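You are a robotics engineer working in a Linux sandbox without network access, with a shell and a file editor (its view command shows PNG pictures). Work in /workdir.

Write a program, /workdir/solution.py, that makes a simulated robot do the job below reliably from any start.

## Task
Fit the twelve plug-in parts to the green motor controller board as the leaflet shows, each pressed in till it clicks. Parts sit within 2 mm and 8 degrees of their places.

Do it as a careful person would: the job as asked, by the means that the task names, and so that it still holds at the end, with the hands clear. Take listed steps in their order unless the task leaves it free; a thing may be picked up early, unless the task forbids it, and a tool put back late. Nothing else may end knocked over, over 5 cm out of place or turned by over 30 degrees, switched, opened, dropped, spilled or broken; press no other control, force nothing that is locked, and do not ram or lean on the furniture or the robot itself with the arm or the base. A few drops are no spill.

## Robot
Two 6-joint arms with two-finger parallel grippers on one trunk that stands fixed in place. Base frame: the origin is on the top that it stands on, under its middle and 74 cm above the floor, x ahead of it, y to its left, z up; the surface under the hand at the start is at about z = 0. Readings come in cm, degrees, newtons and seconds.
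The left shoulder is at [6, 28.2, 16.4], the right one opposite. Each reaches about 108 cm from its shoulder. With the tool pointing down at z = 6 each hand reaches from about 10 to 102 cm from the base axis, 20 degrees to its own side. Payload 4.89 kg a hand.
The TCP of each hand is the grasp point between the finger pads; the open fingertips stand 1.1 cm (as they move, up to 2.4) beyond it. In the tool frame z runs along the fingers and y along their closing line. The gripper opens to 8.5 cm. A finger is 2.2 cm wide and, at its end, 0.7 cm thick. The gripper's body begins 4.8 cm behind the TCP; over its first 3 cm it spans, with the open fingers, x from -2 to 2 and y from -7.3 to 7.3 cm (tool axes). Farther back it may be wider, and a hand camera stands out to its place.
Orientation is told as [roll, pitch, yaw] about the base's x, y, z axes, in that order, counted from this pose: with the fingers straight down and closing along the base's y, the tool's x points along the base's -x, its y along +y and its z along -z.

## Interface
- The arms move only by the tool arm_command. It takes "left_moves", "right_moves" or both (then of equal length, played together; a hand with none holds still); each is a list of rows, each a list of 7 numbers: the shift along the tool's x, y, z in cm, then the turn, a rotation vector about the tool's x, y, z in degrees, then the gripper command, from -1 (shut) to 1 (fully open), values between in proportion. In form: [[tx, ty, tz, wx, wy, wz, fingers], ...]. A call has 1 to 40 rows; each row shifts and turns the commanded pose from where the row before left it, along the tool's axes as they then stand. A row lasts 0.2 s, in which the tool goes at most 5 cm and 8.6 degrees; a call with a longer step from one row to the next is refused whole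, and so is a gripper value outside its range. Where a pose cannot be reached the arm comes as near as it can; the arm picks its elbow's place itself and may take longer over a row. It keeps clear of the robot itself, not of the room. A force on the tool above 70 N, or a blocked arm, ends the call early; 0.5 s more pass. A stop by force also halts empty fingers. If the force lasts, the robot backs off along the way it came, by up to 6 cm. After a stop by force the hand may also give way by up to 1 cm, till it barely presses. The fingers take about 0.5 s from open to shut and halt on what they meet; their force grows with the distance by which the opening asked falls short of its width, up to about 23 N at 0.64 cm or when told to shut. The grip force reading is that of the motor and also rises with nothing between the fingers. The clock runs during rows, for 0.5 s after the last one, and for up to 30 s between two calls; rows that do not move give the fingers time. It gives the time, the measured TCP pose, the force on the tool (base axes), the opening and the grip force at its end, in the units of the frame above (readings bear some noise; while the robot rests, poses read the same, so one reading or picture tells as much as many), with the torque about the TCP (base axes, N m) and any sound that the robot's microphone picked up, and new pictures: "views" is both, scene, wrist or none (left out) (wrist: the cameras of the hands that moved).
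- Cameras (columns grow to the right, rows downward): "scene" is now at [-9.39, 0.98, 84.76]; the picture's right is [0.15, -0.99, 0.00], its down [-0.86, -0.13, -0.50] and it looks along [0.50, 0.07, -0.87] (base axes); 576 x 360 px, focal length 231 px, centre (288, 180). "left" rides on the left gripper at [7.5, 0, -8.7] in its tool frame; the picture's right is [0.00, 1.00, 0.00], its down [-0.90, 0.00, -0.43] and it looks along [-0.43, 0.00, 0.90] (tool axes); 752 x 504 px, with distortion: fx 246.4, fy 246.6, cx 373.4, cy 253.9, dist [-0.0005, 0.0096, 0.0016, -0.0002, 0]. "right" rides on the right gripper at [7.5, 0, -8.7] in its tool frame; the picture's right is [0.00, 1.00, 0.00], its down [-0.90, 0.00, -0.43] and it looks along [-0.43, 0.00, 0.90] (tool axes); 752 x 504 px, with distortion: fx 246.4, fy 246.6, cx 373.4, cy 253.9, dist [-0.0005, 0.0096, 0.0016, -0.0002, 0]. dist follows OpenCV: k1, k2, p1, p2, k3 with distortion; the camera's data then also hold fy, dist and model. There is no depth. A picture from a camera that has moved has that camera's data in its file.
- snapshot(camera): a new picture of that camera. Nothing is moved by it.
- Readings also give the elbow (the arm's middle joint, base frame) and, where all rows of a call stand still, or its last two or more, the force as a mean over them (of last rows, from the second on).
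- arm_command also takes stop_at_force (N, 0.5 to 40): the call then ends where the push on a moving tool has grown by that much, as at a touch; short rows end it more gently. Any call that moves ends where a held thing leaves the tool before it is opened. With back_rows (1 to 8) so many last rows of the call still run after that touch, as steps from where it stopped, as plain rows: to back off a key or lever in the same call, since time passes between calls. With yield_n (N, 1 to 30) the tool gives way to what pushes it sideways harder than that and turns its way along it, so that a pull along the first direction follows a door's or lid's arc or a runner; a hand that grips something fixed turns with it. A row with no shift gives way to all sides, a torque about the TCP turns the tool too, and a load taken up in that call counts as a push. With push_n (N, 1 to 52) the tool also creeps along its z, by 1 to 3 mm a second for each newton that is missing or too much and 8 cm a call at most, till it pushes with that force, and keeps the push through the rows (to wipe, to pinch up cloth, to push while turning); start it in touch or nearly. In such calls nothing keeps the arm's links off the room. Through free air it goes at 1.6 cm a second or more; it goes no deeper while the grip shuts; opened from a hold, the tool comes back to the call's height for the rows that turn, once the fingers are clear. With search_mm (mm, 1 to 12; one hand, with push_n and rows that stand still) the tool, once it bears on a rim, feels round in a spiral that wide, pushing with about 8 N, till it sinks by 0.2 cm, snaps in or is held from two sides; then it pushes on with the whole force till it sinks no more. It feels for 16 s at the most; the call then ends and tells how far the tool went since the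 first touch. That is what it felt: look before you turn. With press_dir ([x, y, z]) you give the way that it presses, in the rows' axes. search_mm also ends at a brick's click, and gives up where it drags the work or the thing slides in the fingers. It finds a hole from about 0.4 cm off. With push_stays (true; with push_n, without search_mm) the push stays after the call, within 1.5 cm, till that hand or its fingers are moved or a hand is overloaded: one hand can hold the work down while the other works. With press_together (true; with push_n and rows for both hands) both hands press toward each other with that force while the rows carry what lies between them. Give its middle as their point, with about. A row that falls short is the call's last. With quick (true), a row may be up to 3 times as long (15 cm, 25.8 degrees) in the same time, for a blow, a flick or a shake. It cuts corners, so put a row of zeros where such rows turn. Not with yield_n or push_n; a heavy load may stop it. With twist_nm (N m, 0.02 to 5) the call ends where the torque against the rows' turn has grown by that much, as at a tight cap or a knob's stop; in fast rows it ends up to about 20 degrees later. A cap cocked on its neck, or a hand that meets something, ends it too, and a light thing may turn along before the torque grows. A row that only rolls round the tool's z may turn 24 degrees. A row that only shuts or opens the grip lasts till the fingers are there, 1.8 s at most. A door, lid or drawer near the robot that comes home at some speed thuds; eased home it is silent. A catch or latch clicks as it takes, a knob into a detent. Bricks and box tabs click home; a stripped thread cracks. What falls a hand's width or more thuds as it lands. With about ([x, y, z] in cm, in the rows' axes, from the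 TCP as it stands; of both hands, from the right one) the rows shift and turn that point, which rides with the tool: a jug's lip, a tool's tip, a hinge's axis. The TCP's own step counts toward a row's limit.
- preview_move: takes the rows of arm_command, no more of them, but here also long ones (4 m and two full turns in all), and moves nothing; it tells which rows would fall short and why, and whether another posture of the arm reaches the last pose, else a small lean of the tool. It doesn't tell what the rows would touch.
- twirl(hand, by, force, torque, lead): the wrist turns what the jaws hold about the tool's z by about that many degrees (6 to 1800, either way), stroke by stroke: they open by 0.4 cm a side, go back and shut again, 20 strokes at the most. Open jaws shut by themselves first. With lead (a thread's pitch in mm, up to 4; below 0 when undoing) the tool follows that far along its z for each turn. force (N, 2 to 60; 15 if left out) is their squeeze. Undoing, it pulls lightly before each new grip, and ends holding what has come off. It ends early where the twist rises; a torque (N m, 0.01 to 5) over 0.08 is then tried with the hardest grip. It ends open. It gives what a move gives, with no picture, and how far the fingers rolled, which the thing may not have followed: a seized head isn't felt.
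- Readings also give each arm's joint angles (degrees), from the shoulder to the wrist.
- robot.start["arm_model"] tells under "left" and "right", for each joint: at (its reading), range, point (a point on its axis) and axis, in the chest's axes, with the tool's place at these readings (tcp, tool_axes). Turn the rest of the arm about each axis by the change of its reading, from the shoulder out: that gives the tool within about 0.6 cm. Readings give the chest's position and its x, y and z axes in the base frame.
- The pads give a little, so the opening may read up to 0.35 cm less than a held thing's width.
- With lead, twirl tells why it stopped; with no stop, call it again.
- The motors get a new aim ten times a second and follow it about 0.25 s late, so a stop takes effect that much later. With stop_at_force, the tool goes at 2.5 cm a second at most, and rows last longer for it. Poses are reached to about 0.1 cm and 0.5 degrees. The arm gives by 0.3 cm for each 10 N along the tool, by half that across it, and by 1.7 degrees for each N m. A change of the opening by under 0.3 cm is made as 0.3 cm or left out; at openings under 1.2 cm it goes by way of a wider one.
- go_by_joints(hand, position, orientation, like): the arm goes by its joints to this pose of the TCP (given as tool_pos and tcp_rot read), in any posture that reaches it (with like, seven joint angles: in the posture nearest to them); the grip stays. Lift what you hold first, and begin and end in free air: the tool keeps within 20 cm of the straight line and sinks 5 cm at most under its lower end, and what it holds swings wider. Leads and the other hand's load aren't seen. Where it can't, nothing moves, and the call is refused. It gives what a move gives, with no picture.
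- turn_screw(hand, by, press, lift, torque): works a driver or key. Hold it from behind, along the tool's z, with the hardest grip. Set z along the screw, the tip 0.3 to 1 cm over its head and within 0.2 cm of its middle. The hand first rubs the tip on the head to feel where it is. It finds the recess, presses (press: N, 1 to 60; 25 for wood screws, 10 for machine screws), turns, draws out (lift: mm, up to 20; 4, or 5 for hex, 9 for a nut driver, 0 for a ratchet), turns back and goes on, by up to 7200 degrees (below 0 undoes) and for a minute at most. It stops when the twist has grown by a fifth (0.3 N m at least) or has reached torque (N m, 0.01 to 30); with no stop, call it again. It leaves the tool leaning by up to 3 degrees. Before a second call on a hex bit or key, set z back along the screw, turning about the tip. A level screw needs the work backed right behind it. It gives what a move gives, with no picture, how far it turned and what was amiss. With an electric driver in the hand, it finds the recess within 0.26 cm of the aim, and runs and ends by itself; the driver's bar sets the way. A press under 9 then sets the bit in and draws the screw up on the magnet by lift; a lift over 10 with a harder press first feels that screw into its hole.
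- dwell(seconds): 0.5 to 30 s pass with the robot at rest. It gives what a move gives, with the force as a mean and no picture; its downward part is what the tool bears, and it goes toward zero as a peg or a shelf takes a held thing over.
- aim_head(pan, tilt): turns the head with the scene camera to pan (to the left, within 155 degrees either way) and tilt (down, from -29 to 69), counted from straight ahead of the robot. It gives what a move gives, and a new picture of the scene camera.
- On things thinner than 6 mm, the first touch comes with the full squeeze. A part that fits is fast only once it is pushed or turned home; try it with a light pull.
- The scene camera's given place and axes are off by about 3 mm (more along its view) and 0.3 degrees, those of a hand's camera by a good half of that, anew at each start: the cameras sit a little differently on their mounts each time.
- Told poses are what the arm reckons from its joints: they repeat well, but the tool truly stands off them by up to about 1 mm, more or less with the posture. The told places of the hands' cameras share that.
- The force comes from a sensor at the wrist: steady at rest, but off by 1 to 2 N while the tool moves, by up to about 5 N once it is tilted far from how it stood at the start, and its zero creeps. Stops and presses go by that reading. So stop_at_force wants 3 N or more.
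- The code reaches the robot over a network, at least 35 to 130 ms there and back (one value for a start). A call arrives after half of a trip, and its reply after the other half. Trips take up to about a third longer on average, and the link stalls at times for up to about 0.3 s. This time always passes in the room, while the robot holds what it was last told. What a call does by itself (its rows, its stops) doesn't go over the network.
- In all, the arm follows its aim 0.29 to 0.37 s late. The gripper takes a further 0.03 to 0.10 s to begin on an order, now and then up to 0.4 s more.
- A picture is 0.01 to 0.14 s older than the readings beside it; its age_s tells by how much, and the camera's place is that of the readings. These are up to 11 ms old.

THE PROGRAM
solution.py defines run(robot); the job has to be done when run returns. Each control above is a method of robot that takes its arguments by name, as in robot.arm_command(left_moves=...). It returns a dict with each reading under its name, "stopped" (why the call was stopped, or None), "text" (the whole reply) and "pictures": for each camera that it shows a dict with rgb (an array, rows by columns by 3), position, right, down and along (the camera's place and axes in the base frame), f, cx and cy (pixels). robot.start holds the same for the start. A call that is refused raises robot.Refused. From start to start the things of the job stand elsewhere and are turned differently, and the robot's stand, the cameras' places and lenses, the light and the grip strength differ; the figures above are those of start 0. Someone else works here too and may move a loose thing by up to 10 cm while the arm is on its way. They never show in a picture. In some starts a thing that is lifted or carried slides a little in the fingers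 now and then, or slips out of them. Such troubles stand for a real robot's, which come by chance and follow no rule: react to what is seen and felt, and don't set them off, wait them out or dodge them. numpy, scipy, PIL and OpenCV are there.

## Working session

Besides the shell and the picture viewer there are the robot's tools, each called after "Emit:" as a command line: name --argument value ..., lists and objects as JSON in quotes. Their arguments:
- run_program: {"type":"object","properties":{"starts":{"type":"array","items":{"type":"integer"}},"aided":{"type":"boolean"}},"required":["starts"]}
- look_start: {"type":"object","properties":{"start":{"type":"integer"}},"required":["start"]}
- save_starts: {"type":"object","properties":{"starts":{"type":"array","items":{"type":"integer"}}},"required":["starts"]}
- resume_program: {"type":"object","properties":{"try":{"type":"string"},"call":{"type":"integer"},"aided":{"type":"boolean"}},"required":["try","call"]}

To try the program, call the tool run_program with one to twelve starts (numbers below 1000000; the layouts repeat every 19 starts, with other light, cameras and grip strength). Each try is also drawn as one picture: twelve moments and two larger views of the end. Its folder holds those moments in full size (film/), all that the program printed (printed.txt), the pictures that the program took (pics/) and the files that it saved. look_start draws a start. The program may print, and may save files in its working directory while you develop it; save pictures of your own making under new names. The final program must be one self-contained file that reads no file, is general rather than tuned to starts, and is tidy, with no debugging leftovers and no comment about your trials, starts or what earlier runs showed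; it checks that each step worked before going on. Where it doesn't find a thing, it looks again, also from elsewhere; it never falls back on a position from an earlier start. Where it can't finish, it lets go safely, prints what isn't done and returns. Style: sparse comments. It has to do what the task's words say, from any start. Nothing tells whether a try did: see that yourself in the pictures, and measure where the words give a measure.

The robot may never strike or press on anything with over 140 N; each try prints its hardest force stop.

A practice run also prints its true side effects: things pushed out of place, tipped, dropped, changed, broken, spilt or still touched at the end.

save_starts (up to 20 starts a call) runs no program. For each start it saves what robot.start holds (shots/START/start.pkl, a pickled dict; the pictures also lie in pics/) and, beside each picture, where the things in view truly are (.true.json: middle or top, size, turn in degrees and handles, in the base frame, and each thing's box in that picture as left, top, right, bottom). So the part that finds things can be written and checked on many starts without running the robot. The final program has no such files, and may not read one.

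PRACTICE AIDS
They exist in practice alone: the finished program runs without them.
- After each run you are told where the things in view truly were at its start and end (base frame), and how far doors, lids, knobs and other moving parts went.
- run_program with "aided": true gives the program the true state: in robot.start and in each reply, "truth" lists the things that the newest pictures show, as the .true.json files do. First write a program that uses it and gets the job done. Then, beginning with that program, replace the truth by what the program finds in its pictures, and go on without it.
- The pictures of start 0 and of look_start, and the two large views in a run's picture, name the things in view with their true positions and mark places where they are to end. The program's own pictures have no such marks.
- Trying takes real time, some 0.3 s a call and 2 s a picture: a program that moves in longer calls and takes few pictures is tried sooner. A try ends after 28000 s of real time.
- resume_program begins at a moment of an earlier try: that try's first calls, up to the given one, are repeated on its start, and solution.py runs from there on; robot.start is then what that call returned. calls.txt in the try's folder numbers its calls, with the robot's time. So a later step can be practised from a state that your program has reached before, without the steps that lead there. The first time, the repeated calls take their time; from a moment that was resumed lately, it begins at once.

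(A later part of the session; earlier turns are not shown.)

```bash
cd /workdir; ls; ls dev runs; wc -l dev/*.py; cat dev/p0_geo.py dev/p1_shape.py dev/p2_view.py
```

```text
dev
pics
runs
shots
solution.py
start0
dev:
B4.pkl
ba.py
bfit.py
colfit.py
colfit2.py
dv.py
e1.py
e2.py
e3.py
e4.py
e5.py
e6.py
e7.py
e8.py
lay.py
lib0.py
p0_geo.py
p1_shape.py
p2_view.py
p3_kin.py
p4_rig.py
p6_move.py
pfit.py
t.py
v.py

runs:
002_start0
003_start0
004_start0
005_start0
006_start0
007_start0
008_start0
009_start1
009_start8
   55 dev/ba.py
   21 dev/bfit.py
   43 dev/colfit.py
   40 dev/colfit2.py
   41 dev/dv.py
   22 dev/e1.py
   33 dev/e2.py
   28 dev/e3.py
   49 dev/e4.py
   27 dev/e5.py
   25 dev/e6.py
   33 dev/e7.py
   46 dev/e8.py
   25 dev/lay.py
   39 dev/lib0.py
   72 dev/p0_geo.py
   69 dev/p1_shape.py
  115 dev/p2_view.py
  153 dev/p3_kin.py
   97 dev/p4_rig.py
  105 dev/p6_move.py
   33 dev/pfit.py
   16 dev/t.py
   22 dev/v.py
 1209 total
"""Fits the twelve plug-in parts to the motor controller board, in the leaflet's order.

Lengths are in cm, angles in degrees, poses are 4x4 matrices in the base frame.
"""
import itertools
import math

import cv2
import numpy as np
from scipy.spatial.transform import Rotation

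# ---------------------------------------------------------------- poses

X, Y, Z = np.eye(3)
HANDS = ('left', 'right')
DOWN = np.diag([-1.0, 1.0, -1.0, 1.0])


def unit(v):
    return v / np.maximum(np.linalg.norm(v, axis=-1, keepdims=True), 1e-9)


def shift(x=0.0, y=0.0, z=0.0):
    T = np.eye(4)
    T[:3, 3] = x, y, z
    return T


def turn(axis, degrees=1.0):
    T = np.eye(4)
    T[:3, :3] = cv2.Rodrigues(np.radians(np.asarray(axis, float) * degrees))[0]
    return T


def frame(x, y, z, origin):
    T = np.eye(4)
    T[:3] = np.column_stack([x, y, z, origin])
    return T


def inv(T):
    return frame(*T[:3, :3], -T[:3, 3] @ T[:3, :3])


def apply(T, points):
    return np.asarray(points, float) @ T[:3, :3].T + T[:3, 3]


def nudge(v):
    return shift(*v[:3]) @ turn(v[3:6])


def rotvec(T):
    return Rotation.from_matrix(T[:3, :3]).as_rotvec(degrees=True)


def gap(A, B, at=(0, 0, 0)):
    """Distance and angle between two poses."""
    return np.linalg.norm(apply(A, at) - apply(B, at)), np.linalg.norm(rotvec(inv(A) @ B))


def wrap(degrees):
    return (degrees + 180) % 360 - 180


def heading(v):
    return math.degrees(math.atan2(v[1], v[0]))


def tool_pose(position, yaw=0.0, pitch=0.0):
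    return shift(*position) @ turn(Z, yaw) @ turn(Y, pitch) @ DOWN

# ---------------------------------------------------------------- solid models


def block(width, depth, low, high, paint, x=0.0, y=0.0, cut=0.0):
    """An upright prism; cut takes off its two rear corners."""
    w, d = width / 2, depth / 2
    rear = [(w, d - cut), (w - cut, d), (cut - w, d), (-w, d - cut)] if cut else [(w, d), (-w, d)]
    return np.array([(-w, -d), (w, -d)] + rear) + (x, y), low, high, paint


def disc(diameter, low, high, paint, x=0.0, y=0.0, sides=8):
    a = np.arange(sides) * 2 * np.pi / sides
    return np.column_stack([np.cos(a), np.sin(a)]) * diameter / 2 + (x, y), low, high, paint


class Shape:
    """A union of convex prisms with points along their edges."""

    def __init__(self, solids, spacing=0.12):
        self.paints = [s[3] for s in solids]
        self.planes, corners, edges = [], [], []
        for index, (outline, low, high, _) in enumerate(solids):
            a = np.column_stack([outline, np.zeros(len(outline))])
            b = np.roll(a, -1, 0)
            normals = np.cross(unit(b - a), Z)
            self.planes.append((np.vstack([normals, Z, -Z]), np.r_[(normals * a).sum(1), high, -low]))
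            corners += [a + low * Z, a + high * Z]
            for p, q, n, before in zip(a, b, normals, np.roll(normals, 1, 0)):
                for start, end, m in ((p + high * Z, q + high * Z, Z), (p + low * Z, q + low * Z, -Z),
                                      (p + low * Z, p + high * Z, before)):
                    count = round(np.linalg.norm(end - start) / spacing)
                    edges += [np.r_[start + (end - start) * (i + 0.5) / count, unit(end - start), n, m, index]
                              for i in range(count)]
        edges = np.array(edges)
        self.points, self.tangents, self.face_a, self.face_b = (edges[:, i:i + 3] for i in (0, 3, 6, 9))
        self.owner = edges[:, 12].astype(int)
        self.corners = np.vstack(corners)
        self.low, self.high = self.corners.min(0), self.corners.max(0)
        self.size, self.middle = self.high - self.low, (self.high + self.low) / 2

    def cast(self, origin, rays):
        """For each ray, how far along it the first solid lies, and which (-1 for none)."""
        depth, which = np.full(len(rays), np.inf), np.full(len(rays), -1)
        for index, (normals, offsets) in enumerate(self.planes):
            slope = normals @ rays.T + 1e-12
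            t = (offsets - normals @ origin)[:, None] / slope
            enter = np.where(slope < 0, t, 0).max(0)
            hit = (enter < np.where(slope > 0, t, np.inf).min(0)) & (enter < depth)
            depth[hit], which[hit] = enter[hit], index
        return depth, which

    def visible_edges(self, eye):
        rays = self.points - eye
        a, b = (rays * self.face_a).sum(1) < 0, (rays * self.face_b).sum(1) < 0
        sharp = (self.face_a * self.face_b).sum(1) < 0.8
        seen = np.flatnonzero((a != b) | (a & sharp))
        return seen[self.cast(eye, rays[seen])[0] > 0.999]


def finger_reach(opening):
    """How far the fingertips stand beyond the TCP."""
    return math.sqrt(32.5 - (opening / 2 - 0.6) ** 2) - 3.28


def gripper_outline(opening):
    tip = finger_reach(opening)
    pads = [block(2.3, 0.95, tip - 3.8, tip + 0.05, 'hand', y=s * (opening / 2 + 0.5)) for s in (-1, 1)]
    return Shape(pads + [block(4.4, 30, -7.5, tip - 3.2, 'hand')], spacing=3)

# ---------------------------------------------------------------- pictures


class View:
    """One picture, with where its camera and (for a hand camera) the tool stood."""

    def __init__(self, picture, tool=None, opening=0.0, mount=np.eye(4)):
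        self.rgb = picture['rgb'].astype(np.float32)
        self.K = np.array([[picture['f'], 0, picture['cx']], [0, picture.get('fy', picture['f']), picture['cy']],
                           [0, 0, 1.0]])
        self.dist = np.array(picture.get('dist', np.zeros(5)), float)
        told = frame(picture['right'], picture['down'], picture['along'], picture['position'])
        self.camera = told @ mount
        self.tool = tool
        self.gripper = None if tool is None else gripper_outline(opening)

    @property
    def eye(self):
        return self.camera[:3, 3]

    def pixels(self, local):
        x, y = (local[:, :2] / np.maximum(local[:, 2:], 0.5)).T
        k1, k2, p1, p2, k3 = self.dist
        r = x * x + y * y
        s = 1 + r * (k1 + r * (k2 + r * k3))
        bent = np.column_stack([x * s + 2 * p1 * x * y + p2 * (r + 2 * x * x),
                                y * s + p1 * (r + 2 * y * y) + 2 * p2 * x * y])
        return bent * np.diag(self.K)[:2] + self.K[:2, 2]

    def project(self, points):
        return self.pixels(apply(inv(self.camera), np.atleast_2d(points)))

    def rays(self, pixels):
        flat = cv2.undistortPoints(np.asarray(pixels, float).reshape(-1, 1, 2), self.K, self.dist)[:, 0]
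        return np.column_stack([flat, np.ones(len(flat))]) @ self.camera[:3, :3].T

    def on_plane(self, pixels, height):
        rays = self.rays(pixels)
        return self.eye + rays * ((height - self.eye[2]) / np.minimum(rays[:, 2:], -1e-3))

    def sees(self, points, border=3):
        """Which points lie in the picture and are not behind the gripper."""
        points = np.atleast_2d(points)
        u = self.project(points)
        seen = ((u > border) & (u < np.array(self.rgb.shape[1::-1]) - 1 - border)).all(1)
        seen &= (points - self.eye) @ self.camera[:3, 2] > 1
        if self.gripper is not None:
            local = inv(self.tool)
            eye = apply(local, self.eye)
            seen[seen] = self.gripper.cast(eye, apply(local, points[seen]) - eye)[0] > 0.995
        return seen


def sample(image, pixels):
    u = np.asarray(pixels, np.float32)
    return cv2.remap(image, u[..., 0], u[..., 1], cv2.INTER_CUBIC, borderMode=cv2.BORDER_REPLICATE)


EDGE_COLOURS = np.array([[0.25, 0.4, 0.2], [1.0, -1.0, 0.0], [0.35, 0.35, -0.7]], np.float32)


def find_edges(view, shape, local, reach):
    """Seeks the picture's edge across each visible edge point of a shape at the pose local (camera frame)."""
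    index = shape.visible_edges(inv(local)[:3, 3])
    index = index[view.sees(apply(view.camera @ local, shape.points[index]), reach + 2)]
    if not len(index):
        return index, np.zeros((0, 2)), np.zeros((0, 2)), np.zeros(0)
    points = shape.points[index]
    u = view.pixels(apply(local, points))
    along = view.pixels(apply(local, points + 0.01 * shape.tangents[index])) - u
    extent = np.minimum(np.linalg.norm(along, axis=1) * 100 * (local[2, 3] / view.K[0, 0]), 1)
    along = unit(along)
    across = along[:, ::-1] * (1, -1)
    steps = np.arange(-reach - 1, reach + 1.01, 0.5)
    line = u[:, None] + steps[:, None] * across[:, None]
    colours = sum(sample(view.rgb, line + s * along[:, None]) for s in (-1, 0, 1)) @ EDGE_COLOURS.T / 3
    slope = np.linalg.norm(colours[:, 2:] - colours[:, :-2], axis=2)
    inner = slope[:, 1:-1]
    peaks = inner * (inner >= slope[:, :-2]) * (inner >= slope[:, 2:])
    best = (peaks * np.exp(-(steps[2:-2] / reach) ** 2)).argmax(1)
    rows = np.arange(len(u))
    a, b, c = (slope[rows, best + k] for k in range(3))
    offset = steps[best + 2] + 0.5 * np.clip((c - a) / (2 * (2 * b - a - c) + 1e-6), -0.5, 0.5)
    strength = peaks[rows, best] ** 2
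    return index, u + offset[:, None] * across, across, extent * strength / (strength + 7 ** 2)


def fit_edges(shape, views, place, sigma, reaches=(4, 3, 2, 2, 1.5), start=None):
    """Finds the values v (priors sigma) that lay the shape's edges on the pictures'.

    place(v, i) is the shape's pose in the camera frame of view i. Returns v and the share of edges that were met.
    """
    sigma = np.asarray(sigma, float)
    v = np.zeros(len(sigma)) if start is None else np.array(start, float)
    support = 0.0
    for reach in reaches:
        found = [find_edges(view, shape, place(v, i), reach) for i, view in enumerate(views)]
        weight = np.concatenate([f[3] for f in found])
        if len(weight) < 10:
            return v, 0.0

        def misses(values):
            return np.concatenate([((view.pixels(apply(place(values, i), shape.points[f[0]])) - f[1]) * f[2]).sum(1)
                                   for i, (view, f) in enumerate(zip(views, found))])

        r = misses(v)
        J = np.column_stack([(misses(v + 1e-3 * e) - r) / 1e-3 for e in np.eye(len(v))])
        step = np.zeros(len(v))
        for _ in range(5):
            w = weight / (1 + ((r + J @ step) / (0.25 * reach)) ** 2) ** 2
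            step = -np.linalg.solve(J.T @ (J * w[:, None]) + np.diag(sigma ** -2), J.T @ (w * r) + v / sigma ** 2)
        v = v + step
        support = float(np.mean(weight * np.exp(-((r + J @ step) / 0.7) ** 2)))
    return v, support
```

```bash
cd /workdir; cat dev/p3_kin.py dev/p4_rig.py dev/p6_move.py
```

```text
# ---------------------------------------------------------------- the arms' geometry

SIDE = {'left': -1, 'right': 1}
SHOULDER_HEIGHT, UPPER_ARM, FOREARM, WRIST_OFFSET, WRIST, HAND = 16.4, 42.5, 39.2, 13.4, 10.0, 24.2
JOINT_RANGE = np.array([[-170, 170], [-95, 112], [2, 164], [-66, 273], [20, 160], [-175, 175]])


def arm_base(hand):
    return np.array([6.0, -42.0 * SIDE[hand], 0.0])


def arm_axes(hand, q1):
    a = SIDE[hand] * q1
    zero = np.zeros_like(a)
    return np.stack([np.cos(a), np.sin(a), zero], -1), SIDE[hand] * np.stack([-np.sin(a), np.cos(a), zero], -1)


def forward(hand, joints):
    """Tool poses and the arm's skeleton for rows of joint angles."""
    q = np.radians(np.atleast_2d(joints))
    ahead, inward = arm_axes(hand, q[:, 0])

    def leaning(a):
        return np.sin(a)[:, None] * ahead + np.cos(a)[:, None] * Z

    shoulder = arm_base(hand) + SHOULDER_HEIGHT * Z + 0 * ahead
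    elbow = shoulder + UPPER_ARM * leaning(q[:, 1])
    wrist = elbow + FOREARM * leaning(q[:, 1] + q[:, 2])
    pitch = q[:, 1] + q[:, 2] - q[:, 3]
    link = leaning(pitch + np.pi / 2)
    z = np.cos(q[:, 4:5]) * inward - np.sin(q[:, 4:5]) * leaning(pitch)
    x = -np.cos(q[:, 5:]) * link - np.sin(SIDE[hand] * q[:, 5:]) * np.cross(z, link)
    T = np.tile(np.eye(4), (len(q), 1, 1))
    T[:, :3] = np.stack([x, np.cross(z, x), z, wrist + WRIST_OFFSET * inward + WRIST * link + HAND * z], -1)
    return T, (shoulder, elbow, wrist, inward, link)


def inverse(hand, poses):
    """Joint angles for tool poses; NaN where there are none."""
    T = np.asarray(poses).reshape(-1, 4, 4)
    x, z = T[:, :3, 0], T[:, :3, 2]
    w = T[:, :3, 3] - HAND * z - arm_base(hand) - SHOULDER_HEIGHT * Z
    with np.errstate(invalid='ignore'):
        q1 = SIDE[hand] * np.arctan2(w[:, 1], w[:, 0]) - np.arcsin(WRIST_OFFSET / np.hypot(w[:, 0], w[:, 1]))
        ahead, inward = arm_axes(hand, q1)
        link = unit(np.cross(z, inward)) * SIDE[hand]
        w = w - WRIST * link
        out, up = (w * ahead).sum(1), w[:, 2]
        q3 = np.arccos((out ** 2 + up ** 2 - UPPER_ARM ** 2 - FOREARM ** 2) / (2 * UPPER_ARM * FOREARM))
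        q2 = np.arctan2(out, up) - np.arctan2(FOREARM * np.sin(q3), UPPER_ARM + FOREARM * np.cos(q3))
        q4 = q2 + q3 - np.arctan2(-link[:, 2], (link * ahead).sum(1))
        q5 = np.arccos((z * inward).sum(1))
        q6 = SIDE[hand] * np.arctan2(-(x * np.cross(z, link)).sum(1), -(x * link).sum(1))
    return np.degrees(np.column_stack([q1, q2, q3, q4, q5, q6]))


def links(hand, joints):
    """The arm as capsules (start, end, radius), padded as the robot pads itself; the first four are its root."""
    T, (shoulder, elbow, wrist, inward, link) = forward(hand, joints)

    def tool(*p):
        return T[:, :3, :3] @ np.array(p, float) + T[:, :3, 3]

    neck = wrist + WRIST_OFFSET * inward
    capsules = [(shoulder - 16 * Z, shoulder - 15 * Z, 7.2), (shoulder - 14 * Z, shoulder, 6.2),
                (shoulder, shoulder + 14.4 * inward, 6.2), (shoulder + 13.8 * inward, elbow + 13.8 * inward, 3.8),
                (elbow + inward, elbow + 15.8 * inward, 6.5), (elbow + 0.7 * inward, wrist + 0.7 * inward, 4.8),
                (wrist + 4.7 * inward, wrist + 10.6 * inward, 8.7), (neck - 2.9 * link, neck + WRIST * link, 5.8),
                (tool(0, 0, -27.3), tool(0, 0, -8), 6.0), (tool(8, 0, -9.9), tool(0, 0, -12), 3.7),
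                (tool(-3.5, 0, -8), tool(-3.5, 0, -10), 4.2), (tool(0, -4.8, -4), tool(0, 4.8, -4), 4.6),
                (tool(0, 0, -4), tool(0, 0, 1.5), 3.8)]
    return (np.stack([c[0] for c in capsules], 1), np.stack([c[1] for c in capsules], 1),
            np.array([c[2] for c in capsules]))


HEAD_POST = (np.array([[[0, 0, 0], [1.7, 0, 5.0]]]), np.array([[[0, 0, 1], [-18, 0, 84.0]]]), np.array([3.6, -0.5]))


def capsule_gap(first, second):
    p, d = first[0][:, :, None], (first[1] - first[0])[:, :, None]
    q, e = second[0][:, None], (second[1] - second[0])[:, None]
    dd, ee, de, dr, er = ((a * b).sum(-1) for a, b in ((d, d), (e, e), (d, e), (d, p - q), (e, p - q)))
    s = np.clip((de * er - dr * ee) / (dd * ee - de * de + 1e-6), 0, 1)
    t = np.clip((de * s + er) / ee, 0, 1)
    s = np.clip((de * t - dr) / dd, 0, 1)
    apart = np.linalg.norm(p - q + s[..., None] * d - t[..., None] * e, axis=-1)
    return (apart - first[2][:, None] - second[2]).min((1, 2))


def body_room(hand, joints, other_joints):
    """How clear the arm stays of the robot itself; negative also where a joint would pass its end."""
    joints = np.atleast_2d(joints)
    a, b, r = links(hand, joints)
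    room = np.minimum(capsule_gap((a[:, 6:], b[:, 6:], r[6:]), (a[:, :4], b[:, :4], r[:4])),
                      capsule_gap((a, b, r), HEAD_POST))
    if other_joints is not None:
        room = np.minimum(room, capsule_gap((a, b, r), links(other(hand), other_joints)))
    slack = np.minimum(joints - JOINT_RANGE[:, 0], JOINT_RANGE[:, 1] - joints).min(1)
    return np.nan_to_num(np.minimum(room, slack - 1.5), nan=-99)


def other(hand):
    return HANDS[hand == 'left']


def hand_balls(opening):
    """The hand as balls (x, y, z, radius) in the tool frame."""
    tip, half, knuckle = finger_reach(opening), opening / 2, 4.0 + 0.27 * opening
    balls = [(x, half + y, tip - z, 0) for x in (-1.1, 0, 1.1) for y in (0, 0.75) for z in (0, 0.8, 1.8, 3)]
    for x in (-0.8, 0.8):
        balls += [(x, half + 1.6, tip - 4.7, 1.3), (x, (half + 1.9 + knuckle) / 2, tip / 2 - 5.4, 1.4),
                  (x, knuckle, -6.5, 1.5)]
    balls += [(0, 2, -6.8, 2.4), (-3.2, 0.6, -9.2, 2.1)]
    balls += [(x, -y, z, r) for x, y, z, r in balls]
    balls += [(8, 0, -9.8, 2.1), (5.3, 0, -11, 1.5), (0, 0, -11, 4.3), (0, 0, -15, 4.6), (0, 0, -20, 5),
              (0, 0, -25, 5.5)]
    return np.array(balls)


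def ball_room(hand, poses, joints, balls, boxes):
    """How clear the hand and arm stay of the boxes, and of the table."""
    _, (_, elbow, wrist, inward, _) = forward(hand, joints)
    arm = [wrist + k * inward for k in (0, 7, 13)] + [wrist + k * (elbow - wrist) for k in (0.25, 0.5)]
    centres = np.concatenate([balls[:, :3] @ poses[:, :3, :3].transpose(0, 2, 1) + poses[:, None, :3, 3],
                              np.stack(arm, 1)], 1)
    radii = np.r_[balls[:, 3], [6.5] * len(arm)]
    room = np.full(len(poses), 99.0)
    for pose, half in boxes:
        outside = np.abs((centres - pose[:3, 3]) @ pose[:3, :3]) - half
        distance = np.linalg.norm(np.maximum(outside, 0), axis=2) + np.minimum(outside.max(2), 0)
        room = np.minimum(room, (distance - radii).min(1))
    return np.nan_to_num(room, nan=-99), np.nan_to_num((centres[..., 2] - radii).min(1), nan=-99)


def line(A, B, step=1.5, angle=8.0):
    """Poses from A (left out) to B along a straight line."""
    distance, degrees = gap(A, B)
    count = max(1, math.ceil(distance / step), math.ceil(degrees / angle))
    spin = rotvec(inv(A) @ B)
    return [shift(*(B - A)[:3, 3] * i / count) @ A @ turn(spin, i / count) for i in range(1, count + 1)]


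def swing(hand, A, B):
    """Poses from A (left out) to B with the joints turning evenly and the height changing evenly."""
    qa, qb = inverse(hand, [A, B])
    if np.isnan(qa + qb).any():
        return line(A, B)
    count = max(1, math.ceil(np.abs(qb - qa).max() / 7), math.ceil(gap(A, B)[0] / 3))
    share = np.arange(1, count + 1) / count
    poses = forward(hand, qa + share[:, None] * (qb - qa))[0]
    poses[:, 2, 3] = A[2, 3] + share * (B[2, 3] - A[2, 3])
    return list(poses)

# ---------------------------------------------------------------- the robot

OPEN = 8.5


class Trouble(Exception):
    """A step did not work; the part is to be looked for afresh."""


class Rig:
    """Moves the arms by absolute poses and keeps the newest readings."""

    def __init__(self, robot):
        self.robot = robot
        self.state = robot.start
        self.aim = {hand: self.tool(hand) for hand in HANDS}
        self.asked = {hand: OPEN for hand in HANDS}
        self.mount = {hand: np.eye(4) for hand in HANDS}
        self.heard = ''

    def tool(self, hand):
        T = shift(*self.state[hand + '_tool_pos'])
        T[:3, :3] = Rotation.from_euler('xyz', self.state[hand + '_tcp_rot'], degrees=True).as_matrix()
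        return T @ DOWN

    def joints(self, hand):
        return np.delete(self.state[hand + '_joint angles'], 2)

    def opening(self, hand):
        return self.state[hand + '_width']

    def force(self, hand):
        return np.array(self.state[hand + '_wrist_force'])

    def note(self, reply):
        self.state = reply
        self.heard += str(reply.get('heard', ''))

    def row(self, hand, A, B):
        step = inv(A) @ B
        return [*step[:3, 3].tolist(), *rotvec(step).tolist(), 2 * self.asked[hand] / OPEN - 1]

    def allows(self, hand, poses):
        """Whether the robot itself finds all these poses in reach, one after the other."""
        keep = np.unique(np.linspace(0, len(poses) - 1, min(len(poses), 40)).round().astype(int))
        poses = [self.aim[hand]] + [poses[i] for i in keep]
        try:
            reply = self.robot.preview_move(**{hand + '_moves': [self.row(hand, *p) for p in zip(poses, poses[1:])]})
        except self.robot.Refused:
            return False
        return 'fall short' not in reply['text']

    def follow(self, hand, poses, **options):
        """Leads the tool through the poses. Returns why it stopped early, or None."""
        steps = [self.aim[hand]]
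        for pose in poses:
            steps += line(steps[-1], pose, 4.8, 8.4)
        for i in range(0, len(steps) - 1, 40):
            chunk = steps[i:i + 41]
            rows = [self.row(hand, *pair) for pair in zip(chunk, chunk[1:])]
            self.note(self.robot.arm_command(**{hand + '_moves': rows}, **options))
            self.aim[hand] = chunk[-1]
            why = self.state['stopped'] or ('out of reach' if 'out of reach' in self.state['text'] else None)
            if why or 'push_n' in options:
                self.aim[hand] = self.tool(hand)
                return why
        return None

    def move(self, hand, poses, **options):
        why = self.follow(hand, poses, **options)
        if why:
            raise Trouble(f'the {hand} arm stopped: {why[:110]}')

    def rest(self, hand):
        """Lets the arm come to rest in free air, and draws the reckoned aim toward where it stands."""
        self.note(self.robot.dwell(seconds=0.5))
        aim, now = self.aim[hand], self.tool(hand)
        share = 1.0 if gap(aim, now)[0] > 0.25 else 0.6
        self.aim[hand] = shift(*(now - aim)[:3, 3] * share) @ aim @ turn(rotvec(inv(aim) @ now), share)

    def home_in(self, hand, pose, within=0.07):
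        for _ in range(4):
            self.move(hand, [pose])
            self.rest(hand)
            distance, angle = gap(self.tool(hand), pose, (0, 0, 2.5))
            if distance < within and angle < 0.55:
                break

    def fingers(self, hand, opening):
        self.asked[hand] = float(np.clip(opening, 0, OPEN))
        self.follow(hand, [self.aim[hand]] * 3)

    def look(self, hand):
        self.rest(hand)
        picture = self.robot.snapshot(camera=hand)['pictures'][hand]
        return View(picture, self.tool(hand), self.opening(hand), self.mount[hand])

# ---------------------------------------------------------------- getting about

PARKINGS = (-60, -110, -150, -15, 30)


def parked(angle):
    return np.array([angle, -25.0, 98.0, 73.0, 90.0, 0.0])


def raised(pose, height):
    return shift(z=max(0.0, height - pose[2, 3])) @ pose


class Pilot:
    """Plans and makes moves that keep clear of the robot and of what is known of the table."""

    def __init__(self, rig, scene):
        self.rig, self.scene = rig, scene

    def parking_for(self, hand, poses):
        """The parking angle of the other arm that gives these poses room, the present one if it will do."""
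        joints = inverse(hand, poses)
        now = self.rig.joints(other(hand))[0]
        angles = sorted(PARKINGS, key=lambda a: (abs(a - now) > 3, PARKINGS.index(a)))
        rooms = [min(body_room(hand, joints, parked(a)).min(), 4.0) for a in angles]
        return angles[int(np.argmax(rooms))], max(rooms)

    def route(self, hand, goal, load=None, margin=0.9):
        """A way to the goal: up, across and down. load holds the points of what is carried (tool frame)."""
        rig = self.rig
        start, boxes = rig.aim[hand], self.scene.boxes()
        balls = hand_balls(rig.opening(hand))
        if load is not None:
            balls = np.vstack([balls, np.column_stack([load, np.zeros(len(load))])])

        def rooms(poses):
            joints = inverse(hand, poses)
            if np.abs(np.diff(joints, axis=0)).max(initial=0) > 40:
                return -99, -99
            return (body_room(hand, joints, rig.joints(other(hand))).min(),
                    np.min(ball_room(hand, np.array(poses), joints, balls, boxes)))

        ends = np.minimum(rooms([start]), rooms([goal]))
        needed = np.minimum(ends - 0.15, (0.3, margin))
        hubs = [None] + [arm_base(hand) + reach * np.array([math.cos(a), SIDE[hand] * math.sin(a), 0])
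                         for reach, a in ((40, 0.9), (33, 0.5), (52, 1.1), (33, 0.0))]
        low = min(start[2, 3], goal[2, 3])
        for lift, hub in itertools.product((0, 2, 4, 7, 12, 20, 30), hubs):
            if hub is not None and lift not in (4, 12, 30):
                continue
            stops = [raised(start, low + lift), raised(goal, low + lift)]
            if hub is not None:
                stops.insert(1, tool_pose(hub + (low + lift) * Z, heading(hub - arm_base(hand))))
            across = [pose for a, b in zip(stops, stops[1:]) for pose in swing(hand, a, b)]
            path = line(start, stops[0]) + across + line(stops[-1], goal)
            if (rooms([start] + path) >= needed).all() and (lift == 0 or rooms(across)[1] >= margin):
                if rig.allows(hand, path):
                    return path
        return None

    def go(self, hand, goal, load=None):
        path = self.route(hand, goal, load)
        if path is None:
            return False
        self.rig.move(hand, path)
        return True

    def park(self, hand, angle=PARKINGS[0]):
        if np.abs(self.rig.joints(hand) - parked(angle)).max() < 3:
            return True
        return self.go(hand, forward(hand, parked(angle))[0][0])

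    def make_way(self, hand, poses):
        """Parks the other arm where it leaves room for these poses."""
        angle = self.parking_for(hand, poses)[0]
        return self.park(other(hand), angle) or (self.park(hand) and self.park(other(hand), angle))

    def look_at(self, point, taken=(), opening=OPEN):
        """Brings a hand camera close over the point, from another side than the views already taken."""
        options = []
        for hand, yaw, (pitch, height, past) in itertools.product(
                HANDS, range(-180, 180, 20), ((-6, 5.2, 1.5), (0, 7.5, 1.5), (-25, 8, 0), (0, 12, 0), (-30, 16, -4))):
            pose = shift(point[0], point[1], point[2] - 1 + height) @ turn(Z, yaw) @ tool_pose((past, 0, 0), 0, pitch)
            joints = inverse(hand, pose)[0]
            cost = 0.5 * height + np.abs(joints - self.rig.joints(hand)).max() / 60 + abs(joints[5]) / 200
            cost += np.linalg.norm(point - arm_base(hand)) / 40 + 2.5 * (self.rig.aim[hand][2, 3] > 35)
            side = unit((apply(pose, (7.5, 0, -8.7)) - point)[:2])
            cost += sum(8 * max(0.0, side @ unit((view.eye - point)[:2]) + 0.1) for view in taken)
            if np.isfinite(cost):
                options.append((cost, hand, pose))
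        tries = 0
        for _, hand, pose in sorted(options, key=lambda o: o[0]):
            room = ball_room(hand, pose[None], inverse(hand, pose), hand_balls(opening), self.scene.boxes())
            if np.min(room) < 1.0 or self.parking_for(hand, [pose])[1] < 1.2:
                continue
            if self.make_way(hand, [pose]):
                if self.rig.asked[hand] != opening:
                    self.rig.fingers(hand, opening)
                if self.go(hand, pose):
                    return hand, self.rig.look(hand)
            tries += 1
            if tries > 8:
                break
        raise Trouble('found no place to look from')
```

```bash
cd /workdir; cat dev/e8.py dev/dv.py dev/v.py dev/pfit.py dev/bfit.py
```

```text
import pickle
class FakeScene:
    def __init__(s, L):
        s.b = []
        T = shift(L['centre'][0], L['centre'][1], 0) @ turn(Z, L['yaw'] + 90)
        s.b.append((T @ shift(-9.7, 0, 0) @ turn(Y, 36) @ shift(5, 0, 16.4), np.array([5, 21, 16.4])))
        s.b.append((T @ shift(20, 0, 50), np.array([10, 200, 100])))
        s.b.append((shift(L['centre'][0] - 26.5, L['centre'][1], 2), np.array([9, 19, 2.4])))
    def boxes(s): return s.b
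def run(robot):
    rig = Rig(robot); log = []
    snap = robot.snapshot
    class R:
        def __getattr__(s, k): return getattr(robot, k)
        def snapshot(s, camera):
            r = snap(camera=camera); s.last = r; return r
    rig.robot = R()
    def keep(tag, hand): log.append((tag, hand, rig.robot.last['pictures'][hand], rig.tool(hand), rig.opening(hand), rig.robot.last['truth']))
    L = [t for t in robot.start['truth'] if t['name'] == 'leaflet'][0]
    scene = FakeScene(L); pilot = Pilot(rig, scene)
    print('park', pilot.park('left'), pilot.park('right'))
    bx, by = L['centre'][0] - 26.5, L['centre'][1]
    for hand in HANDS:
        s = -SIDE[hand]
        for x, y, z, yaw, pitch in ((bx + 4, by + s * 36, 22, 0, 0), (bx + 4, by + s * 10, 22, 0, 0), (bx - 8, by + s * 10, 22, s * 140, 0), (30, s * 28, 22, -s * 130, 0)):
            T = tool_pose((x, y, z), yaw, pitch)
            ok = pilot.go(hand, T); print(hand, x, y, ok)
            if ok: rig.look(hand); keep('survey', hand)
        for x, y, yaw in ((bx + 3, by, 0), (bx, by, 90), (bx, by, -90)):
            if pilot.go(hand, tool_pose((x, y, 9), yaw)): rig.look(hand); keep('board', hand)
        pilot.park(hand)
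    names = ('terminal', 'fuse', 'relay', 'driver', 'processor', 'display', 'knob')
    T = {(t['name'], tuple(t['centre'])): t for l in log for t in l[5] if any(n in t['name'] for n in names)}
    T.update({(t['name'], tuple(t['centre'])): t for t in robot.start['truth'] if any(n in t['name'] for n in names)})
    print(len(T))
    for t in T.values():
        scene.b.append((shift(*t['centre']), np.array([2, 2, 1.1])))
    for t in sorted(T.values(), key=lambda t: t['centre'][1]):
        taken = []
        for i in range(NV):
            try:
                hand, v = pilot.look_at(np.array(t['centre']), taken); taken.append(v); keep(t, hand)
                print(t['name'], t['centre'], hand, rig.state[hand + '_tool_pos'], rig.state[hand + '_tcp_rot'], rig.joints(other(hand))[0], rig.state['time_s'])
            except Trouble as e: print(t['name'], t['centre'], e)
    pickle.dump(log, open('log.pkl', 'wb'))
NV = 3
from v import *
import os
for f in ('p0_geo','p1_shape','p2_view'): exec(open(f'/workdir/dev/{f}.py').read())
CAMT=frame([0,1,0],[-0.903,0,-0.4297],[-0.4297,0,0.903],[7.5,0,-8.75])
def mkview(p,opening=8.5,mount=np.eye(4)):
    T=frame(p['right'],p['down'],p['along'],p['position'])
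    return View(p,T@inv(CAMT),opening,mount)
def draw(view,shape,pose,half=50,scale=5,gamma=.6,at=None,others=()):
    c=view.project(apply(pose,shape.middle if at is None else at))[0].round()
    im=cv2.getRectSubPix(np.ascontiguousarray(view.rgb[:,:,::-1]),(2*half+1,2*half+1),tuple(c))
    im=cv2.resize(im,None,fx=scale,fy=scale,interpolation=cv2.INTER_CUBIC)
    im=(255*(np.clip(im,0,255)/255.)**gamma).astype(np.uint8)
    for (s,P),col in zip(((shape,pose),*others),[(0,0,255)]+[(0,255,255)]*20):
        i=s.visible_edges(apply(inv(P),view.eye)); W=apply(P,s.points[i]); W=W[view.sees(W)]
        for u in (view.project(W)-c+half+.5)*scale-.5:
            cv2.circle(im,tuple((u*8).round().astype(int)),7,col,-1,cv2.LINE_AA,3)
    return cv2.rotate(im,cv2.ROTATE_180)
def true_pose(t,shape):
    return shift(*t['centre'])@turn(Z,t['yaw'])@turn(X,t['tilt'])@shift(*-shape.middle)
def fit_dims(make,P,views,place,sigma,reaches=(3,2,2,1.5,1.5,1.5),ps=.1,fixed=()):
    """make(P)->solids; place(v,i,shape)"""
    keys=[k for k in P if k not in fixed]; P=dict(P); P0=dict(P); v=np.zeros(len(sigma)); sigma=np.array(sigma,float)
    for reach in reaches:
        sh=make(P); found=[find_edges(w,sh,place(v,i),reach) for i,w in enumerate(views)]
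        wt=np.concatenate([f[3] for f in found])
        def ms(v,s): return np.concatenate([((w.pixels(apply(place(v,i),s.points[f[0]]))-f[1])*f[2]).sum(1) for i,(w,f) in enumerate(zip(views,found))])
        r=ms(v,sh); J=[(ms(v+1e-3*e,sh)-r)/1e-3 for e in np.eye(len(v))]
        for k in keys:
            for eps in (1e-6,-1e-6):
                s=make({**P,k:P[k]+eps})
                if len(s.points)==len(sh.points): J.append((ms(v,s)-r)/eps); break
            else: J.append(r*0)
        J=np.array(J).T; sg=np.r_[sigma,[ps]*len(keys)]; x=np.r_[v,[P[k]-P0[k] for k in keys]]; step=np.zeros(len(x))
        for _ in range(6):
            w=wt/(1+((r+J@step)/(.25*reach))**2)**2
            H=J.T@(J*w[:,None])+np.diag(sg**-2); step=-np.linalg.solve(H,J.T@(w*r)+x/sg**2)
        v=v+step[:len(v)]
        for k,s in zip(keys,step[len(v):]): P[k]+=s
    sd=np.sqrt(np.diag(np.linalg.inv(H)))[len(v):]
    print('support',np.mean(wt*np.exp(-((r+J@step)/.7)**2)).round(2),' '.join(f'{k}={P[k]:.3f}({s:.2f})' for k,s in zip(keys,sd)))
    return P,v
import pickle, cv2, numpy as np
def load(run, name='log.pkl'):
    import glob
    return pickle.load(open(glob.glob(f'/workdir/runs/{run:03d}_*')[0] + '/' + name, 'rb'))
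def proj(p, X):
    X = np.atleast_2d(X) - p['position']
    z = X @ p['along']; x = X @ p['right'] / z; y = X @ p['down'] / z
    if 'dist' in p:
        k1, k2, p1, p2, k3 = p['dist']; r = x * x + y * y; s = 1 + r * (k1 + r * (k2 + r * k3))
        x, y = x * s + 2 * p1 * x * y + p2 * (r + 2 * x * x), y * s + p1 * (r + 2 * y * y) + 2 * p2 * x * y
    return np.c_[p['cx'] + p['f'] * x, p['cy'] + p.get('fy', p['f']) * y]
def crop(p, X, half, scale, gamma=0.7, rot=True):
    u = proj(p, X)[0]
    c = cv2.getRectSubPix(np.ascontiguousarray(p['rgb'][:, :, ::-1]), (2 * half, 2 * half), (round(u[0]) + .5, round(u[1]) + .5))
    c = cv2.resize(c, None, fx=scale, fy=scale, interpolation=cv2.INTER_CUBIC)
    c = (255 * (c / 255.) ** gamma).astype(np.uint8)
    return cv2.rotate(c, cv2.ROTATE_180) if rot else c
def tile(ims, n):
    H = max(i.shape[0] for i in ims); W = max(i.shape[1] for i in ims)
    ims = [np.pad(i, ((0, H - i.shape[0]), (0, W - i.shape[1]), (0, 0))) for i in ims]
    while len(ims) % n: ims.append(ims[0] * 0)
    return np.vstack([np.hstack(ims[i:i + n]) for i in range(0, len(ims), n)])
from dv import *
import sys
cR=np.r_[0.121,-0.048,0.123,0.005,0.087,-0.046]
LOG=[(t,r) for run in (3,8) for t,c,r in load(run) if c=='right' and not(run==3 and t=='driver')]
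truth={'green': (50.9, 3.6, 44,90), 'yellow': (36.0, -30.4, 143,90), 'relay': (24.3, -6, 97,90), 'driver': (23.4, 35.5, 108,0), 'proc': (47, -33.9, 17,0), 'knob': (25.7, -28.1, 109,0),
             'orange': (44.2, 28.6, -98,90), 'grey': (20.4, 18.5, -28,90), 'pink': (26.3, 30.6, -111,90), 'display': (35.8, 24.9, 78,0)}
def term(g): return [block(g.w,g.d,g.z1,g.h,'a'),block(g.pw,g.pd,0,g.z1,'a',0,g.py,g.pc)]
def fuse(g): return [block(g.w,g.d,g.z1,g.h,'a'),block(g.pw,g.pd,0,g.z1,'a')]
def relay(g): return [block(g.w,g.d,g.z2,g.h,'a'),block(g.w,g.d,g.z1,g.z2,'a'),block(g.pw,g.pd,0,g.z1,'a')]
def knob(g): return [disc(g.w,0,g.h,'a',sides=24),disc(g.c,g.h,g.h+.01,'a',sides=24)]
def driver(g): return [block(g.w,g.d,g.z1,g.z2,'a'),block(g.sw,g.sd,g.z2,g.h,'a',0,g.sy),block(g.tw,g.td,g.z2,g.th,'a',0,g.ty),*[block(1.8,.45,0,g.z1,'a',0,y) for y in (-.65,.65)]]
def proc(g): return [block(g.w,g.d,g.z1,g.z2,'a'),block(g.sw,g.sd,g.z2,g.h,'a',0,g.sy),block(g.tw,g.td,g.z2,g.th,'a',0,g.ty),block(g.cw,g.cw,g.z2,g.ch,'a',0,g.cy),block(.33,4,0,g.z1,'a',-.9),block(.33,3.2,0,g.z1,'a',.9,.4)]
def disp(g): return [block(g.w,g.d,g.z1,g.z2,'a'),block(g.sw,g.sd,g.z2,g.h,'a',g.sx,g.sy),block(g.lw,g.ld,g.h,g.h+.01,'a',g.lx,g.sy),block(g.tw,g.td,g.z2,g.th,'a',g.tx),block(6,.33,0,g.z1,'a',0,1.2),block(3.95,.33,0,g.z1,'a',-.96,-1.2)]
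M={'green':(term,dict(w=3.2,d=1.4,h=2.1,z1=.65,pw=3.,pd=1.05,py=0,pc=.3)),'orange':(term,dict(w=2.44,d=1.4,h=2.1,z1=.65,pw=2.24,pd=1.05,py=0,pc=.3)),'grey':(term,dict(w=1.67,d=1.4,h=2.1,z1=.65,pw=1.47,pd=1.05,py=0,pc=.3)),
'yellow':(fuse,dict(w=1.5,d=1.3,h=2.2,z1=.65,pw=1.4,pd=1.2)),'pink':(fuse,dict(w=1.5,d=1.3,h=2.2,z1=.65,pw=1.4,pd=1.2)),'relay':(relay,dict(w=2.8,d=2.1,h=3.4,z1=.65,z2=.95,pw=2.4,pd=1.65)),'knob':(knob,dict(w=2.2,h=1.8,c=1.95)),
'driver':(driver,dict(w=2.1,d=2.6,z1=.7,z2=.86,sw=1.7,sd=1.2,sy=0,h=2.1,tw=1.,td=.4,ty=-1.05,th=1.2)),'proc':(proc,dict(w=2.7,d=5,z1=.7,z2=.86,sw=1.8,sd=2.4,sy=.8,h=1.6,tw=.85,td=.75,ty=-2.12,th=1.2,cw=.55,cy=-1,ch=.95)),
'display':(disp,dict(w=7.6,d=3.6,z1=.7,z2=.86,sw=6.8,sd=2.6,sx=0,sy=0,h=1.7,lw=6.1,ld=1.8,lx=0,tw=.4,td=1.8,tx=3.55,th=1.3))}
ims=[]
for k in sys.argv[1:]:
    f,P=M[k]; make=lambda p:Shape(f(type('g',(),p)),.08)
    V=[mkview(r['pictures']['right'],8.5,nudge(cR)) for t,r in LOG if t==k]
    x,y,yaw,tilt=truth[k]; s=make(P)
    T0=true_pose(dict(centre=[x,y,s.size[1 if tilt else 2]/2],yaw=yaw,tilt=tilt),s)
    pose=lambda v:shift(*v[:3])@T0@shift(*s.middle)@turn(T0[2,:3],v[3])@shift(*-s.middle)
    cam=lambda v,i:V[i].camera@shift(*v[4+3*i:7+3*i])
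    print(k,len(V),end=' ')
    P,v=fit_dims(make,P,V,lambda v,i:inv(cam(v,i))@pose(v),[.1,.1,.03,1]+[.025]*(3*len(V)),reaches=(4,3,3,2,2,1.5,1.5),ps=.06)
    print('   ',v[:4].round(2))
    for i,w in enumerate(V): w.camera=cam(v,i)
    hf,sc=(75,2) if k=='display' else (50,3) if k in('proc','relay') else (30,5)
    o=[draw(w,make(P),pose(v),hf,sc) for w in V[-5:]]
    ims+=o+[o[0]*0]*(5-len(o))
cv2.imwrite('../pics/a.png',tile(ims,5))
from dv import *
L=load(4); V=[mkview(r['pictures'][c],2.2) for t,c,r in L if t=='board']
L=load(2); V+=[mkview(r['pictures'][c],8.5) for t,c,r in L if t=='board']
P=dict(zb=2.25,W=23,D=15,zt=2.95,zf=2.95,zr=2.95,zm=2.85,ty=5.6,td=1.5,tc=.45,gx=-7.8,gw=3.4,ox=-3,ow=2.65,sx=1.05,sw=1.9,px=5.25,yx=9.05,fy=5.6,fw=1.8,fd=1.6,
 r1=4.67,r2=9.03,ry=.8,rw=2.8,rd=2.1,d1=-9,d2=-5,dy1=1.5,dy2=.15,dw=2.2,dd=.85,dc=.4,pa=-1.25,pb=.53,pw=.8,pla=4.5,plb=3.7,pya=.65,pyb=1.05,ax=-5.55,ay=-3.35,al=6.4,bx=-6.55,by=-5.82,bl=4.4,kx=3.45,ky=-4.8,kw=1.4,kz=2.95,ks=.58,kt=4.4)
def make(p):
    g=type('g',(),p); z=g.zb
    return Shape([block(g.W,g.D,z-.16,z,'pcb'),
      block(g.gw,g.td,z,g.zt,'a',g.gx,g.ty,g.tc),block(g.ow,g.td,z,g.zt,'a',g.ox,g.ty,g.tc),block(g.sw,g.td,z,g.zt,'a',g.sx,g.ty,g.tc),
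      *[block(g.fw,g.fd,z,g.zf,'a',x,g.fy) for x in (g.px,g.yx)],*[block(g.rw,g.rd,z,g.zr,'a',x,g.ry) for x in (g.r1,g.r2)],
      *[block(g.dw,g.dd,z,g.zm,'a',x,y,g.dc) for x in (g.d1,g.d2) for y in (g.dy1,g.dy2)],
      block(g.pw,g.pla,z,g.zm,'a',g.pa,g.pya),block(g.pw,g.plb,z,g.zm,'a',g.pb,g.pyb),block(g.al,g.pw,z,g.zm,'a',g.ax,g.ay),block(g.bl,g.pw,z,g.zm,'a',g.bx,g.by),
      block(g.kw,g.kw,z,g.kz,'a',g.kx,g.ky),disc(g.ks,g.kz,g.kt,'a',g.kx,g.ky,12)],.15)
T0=shift(37.85,-.03,0)@turn(Z,-90); c0=np.r_[.12,.03,.03,.12,.09,-.04]
pose=lambda v:T0@nudge([v[0],v[1],0,0,0,v[2]])
cam=lambda v,i:V[i].camera@nudge(c0+v[3:9])@shift(*v[9+3*i:12+3*i])
P,v=fit_dims(make,P,V,lambda v,i:inv(cam(v,i))@pose(v),[.3,.3,1]+[.15]*3+[.2]*3+[.02]*(3*len(V)))
print(v[:3].round(3),(c0+v[3:9]).round(3),v[9:].reshape(-1,3).std(0))
for i,w in enumerate(V): w.camera=cam(v,i)
sh=make(P)
cv2.imwrite('../pics/a.png',tile([draw(V[i],sh,pose(v),60,4,.5,at) for i,at in ((0,(-6,5,2.5)),(2,(6,5,2.5)),(5,(-7,1,2.5)),(9,(1,0,2.5)),(7,(3,-4,2.5)),(12,(-4,-4,2.5)))],3))
```

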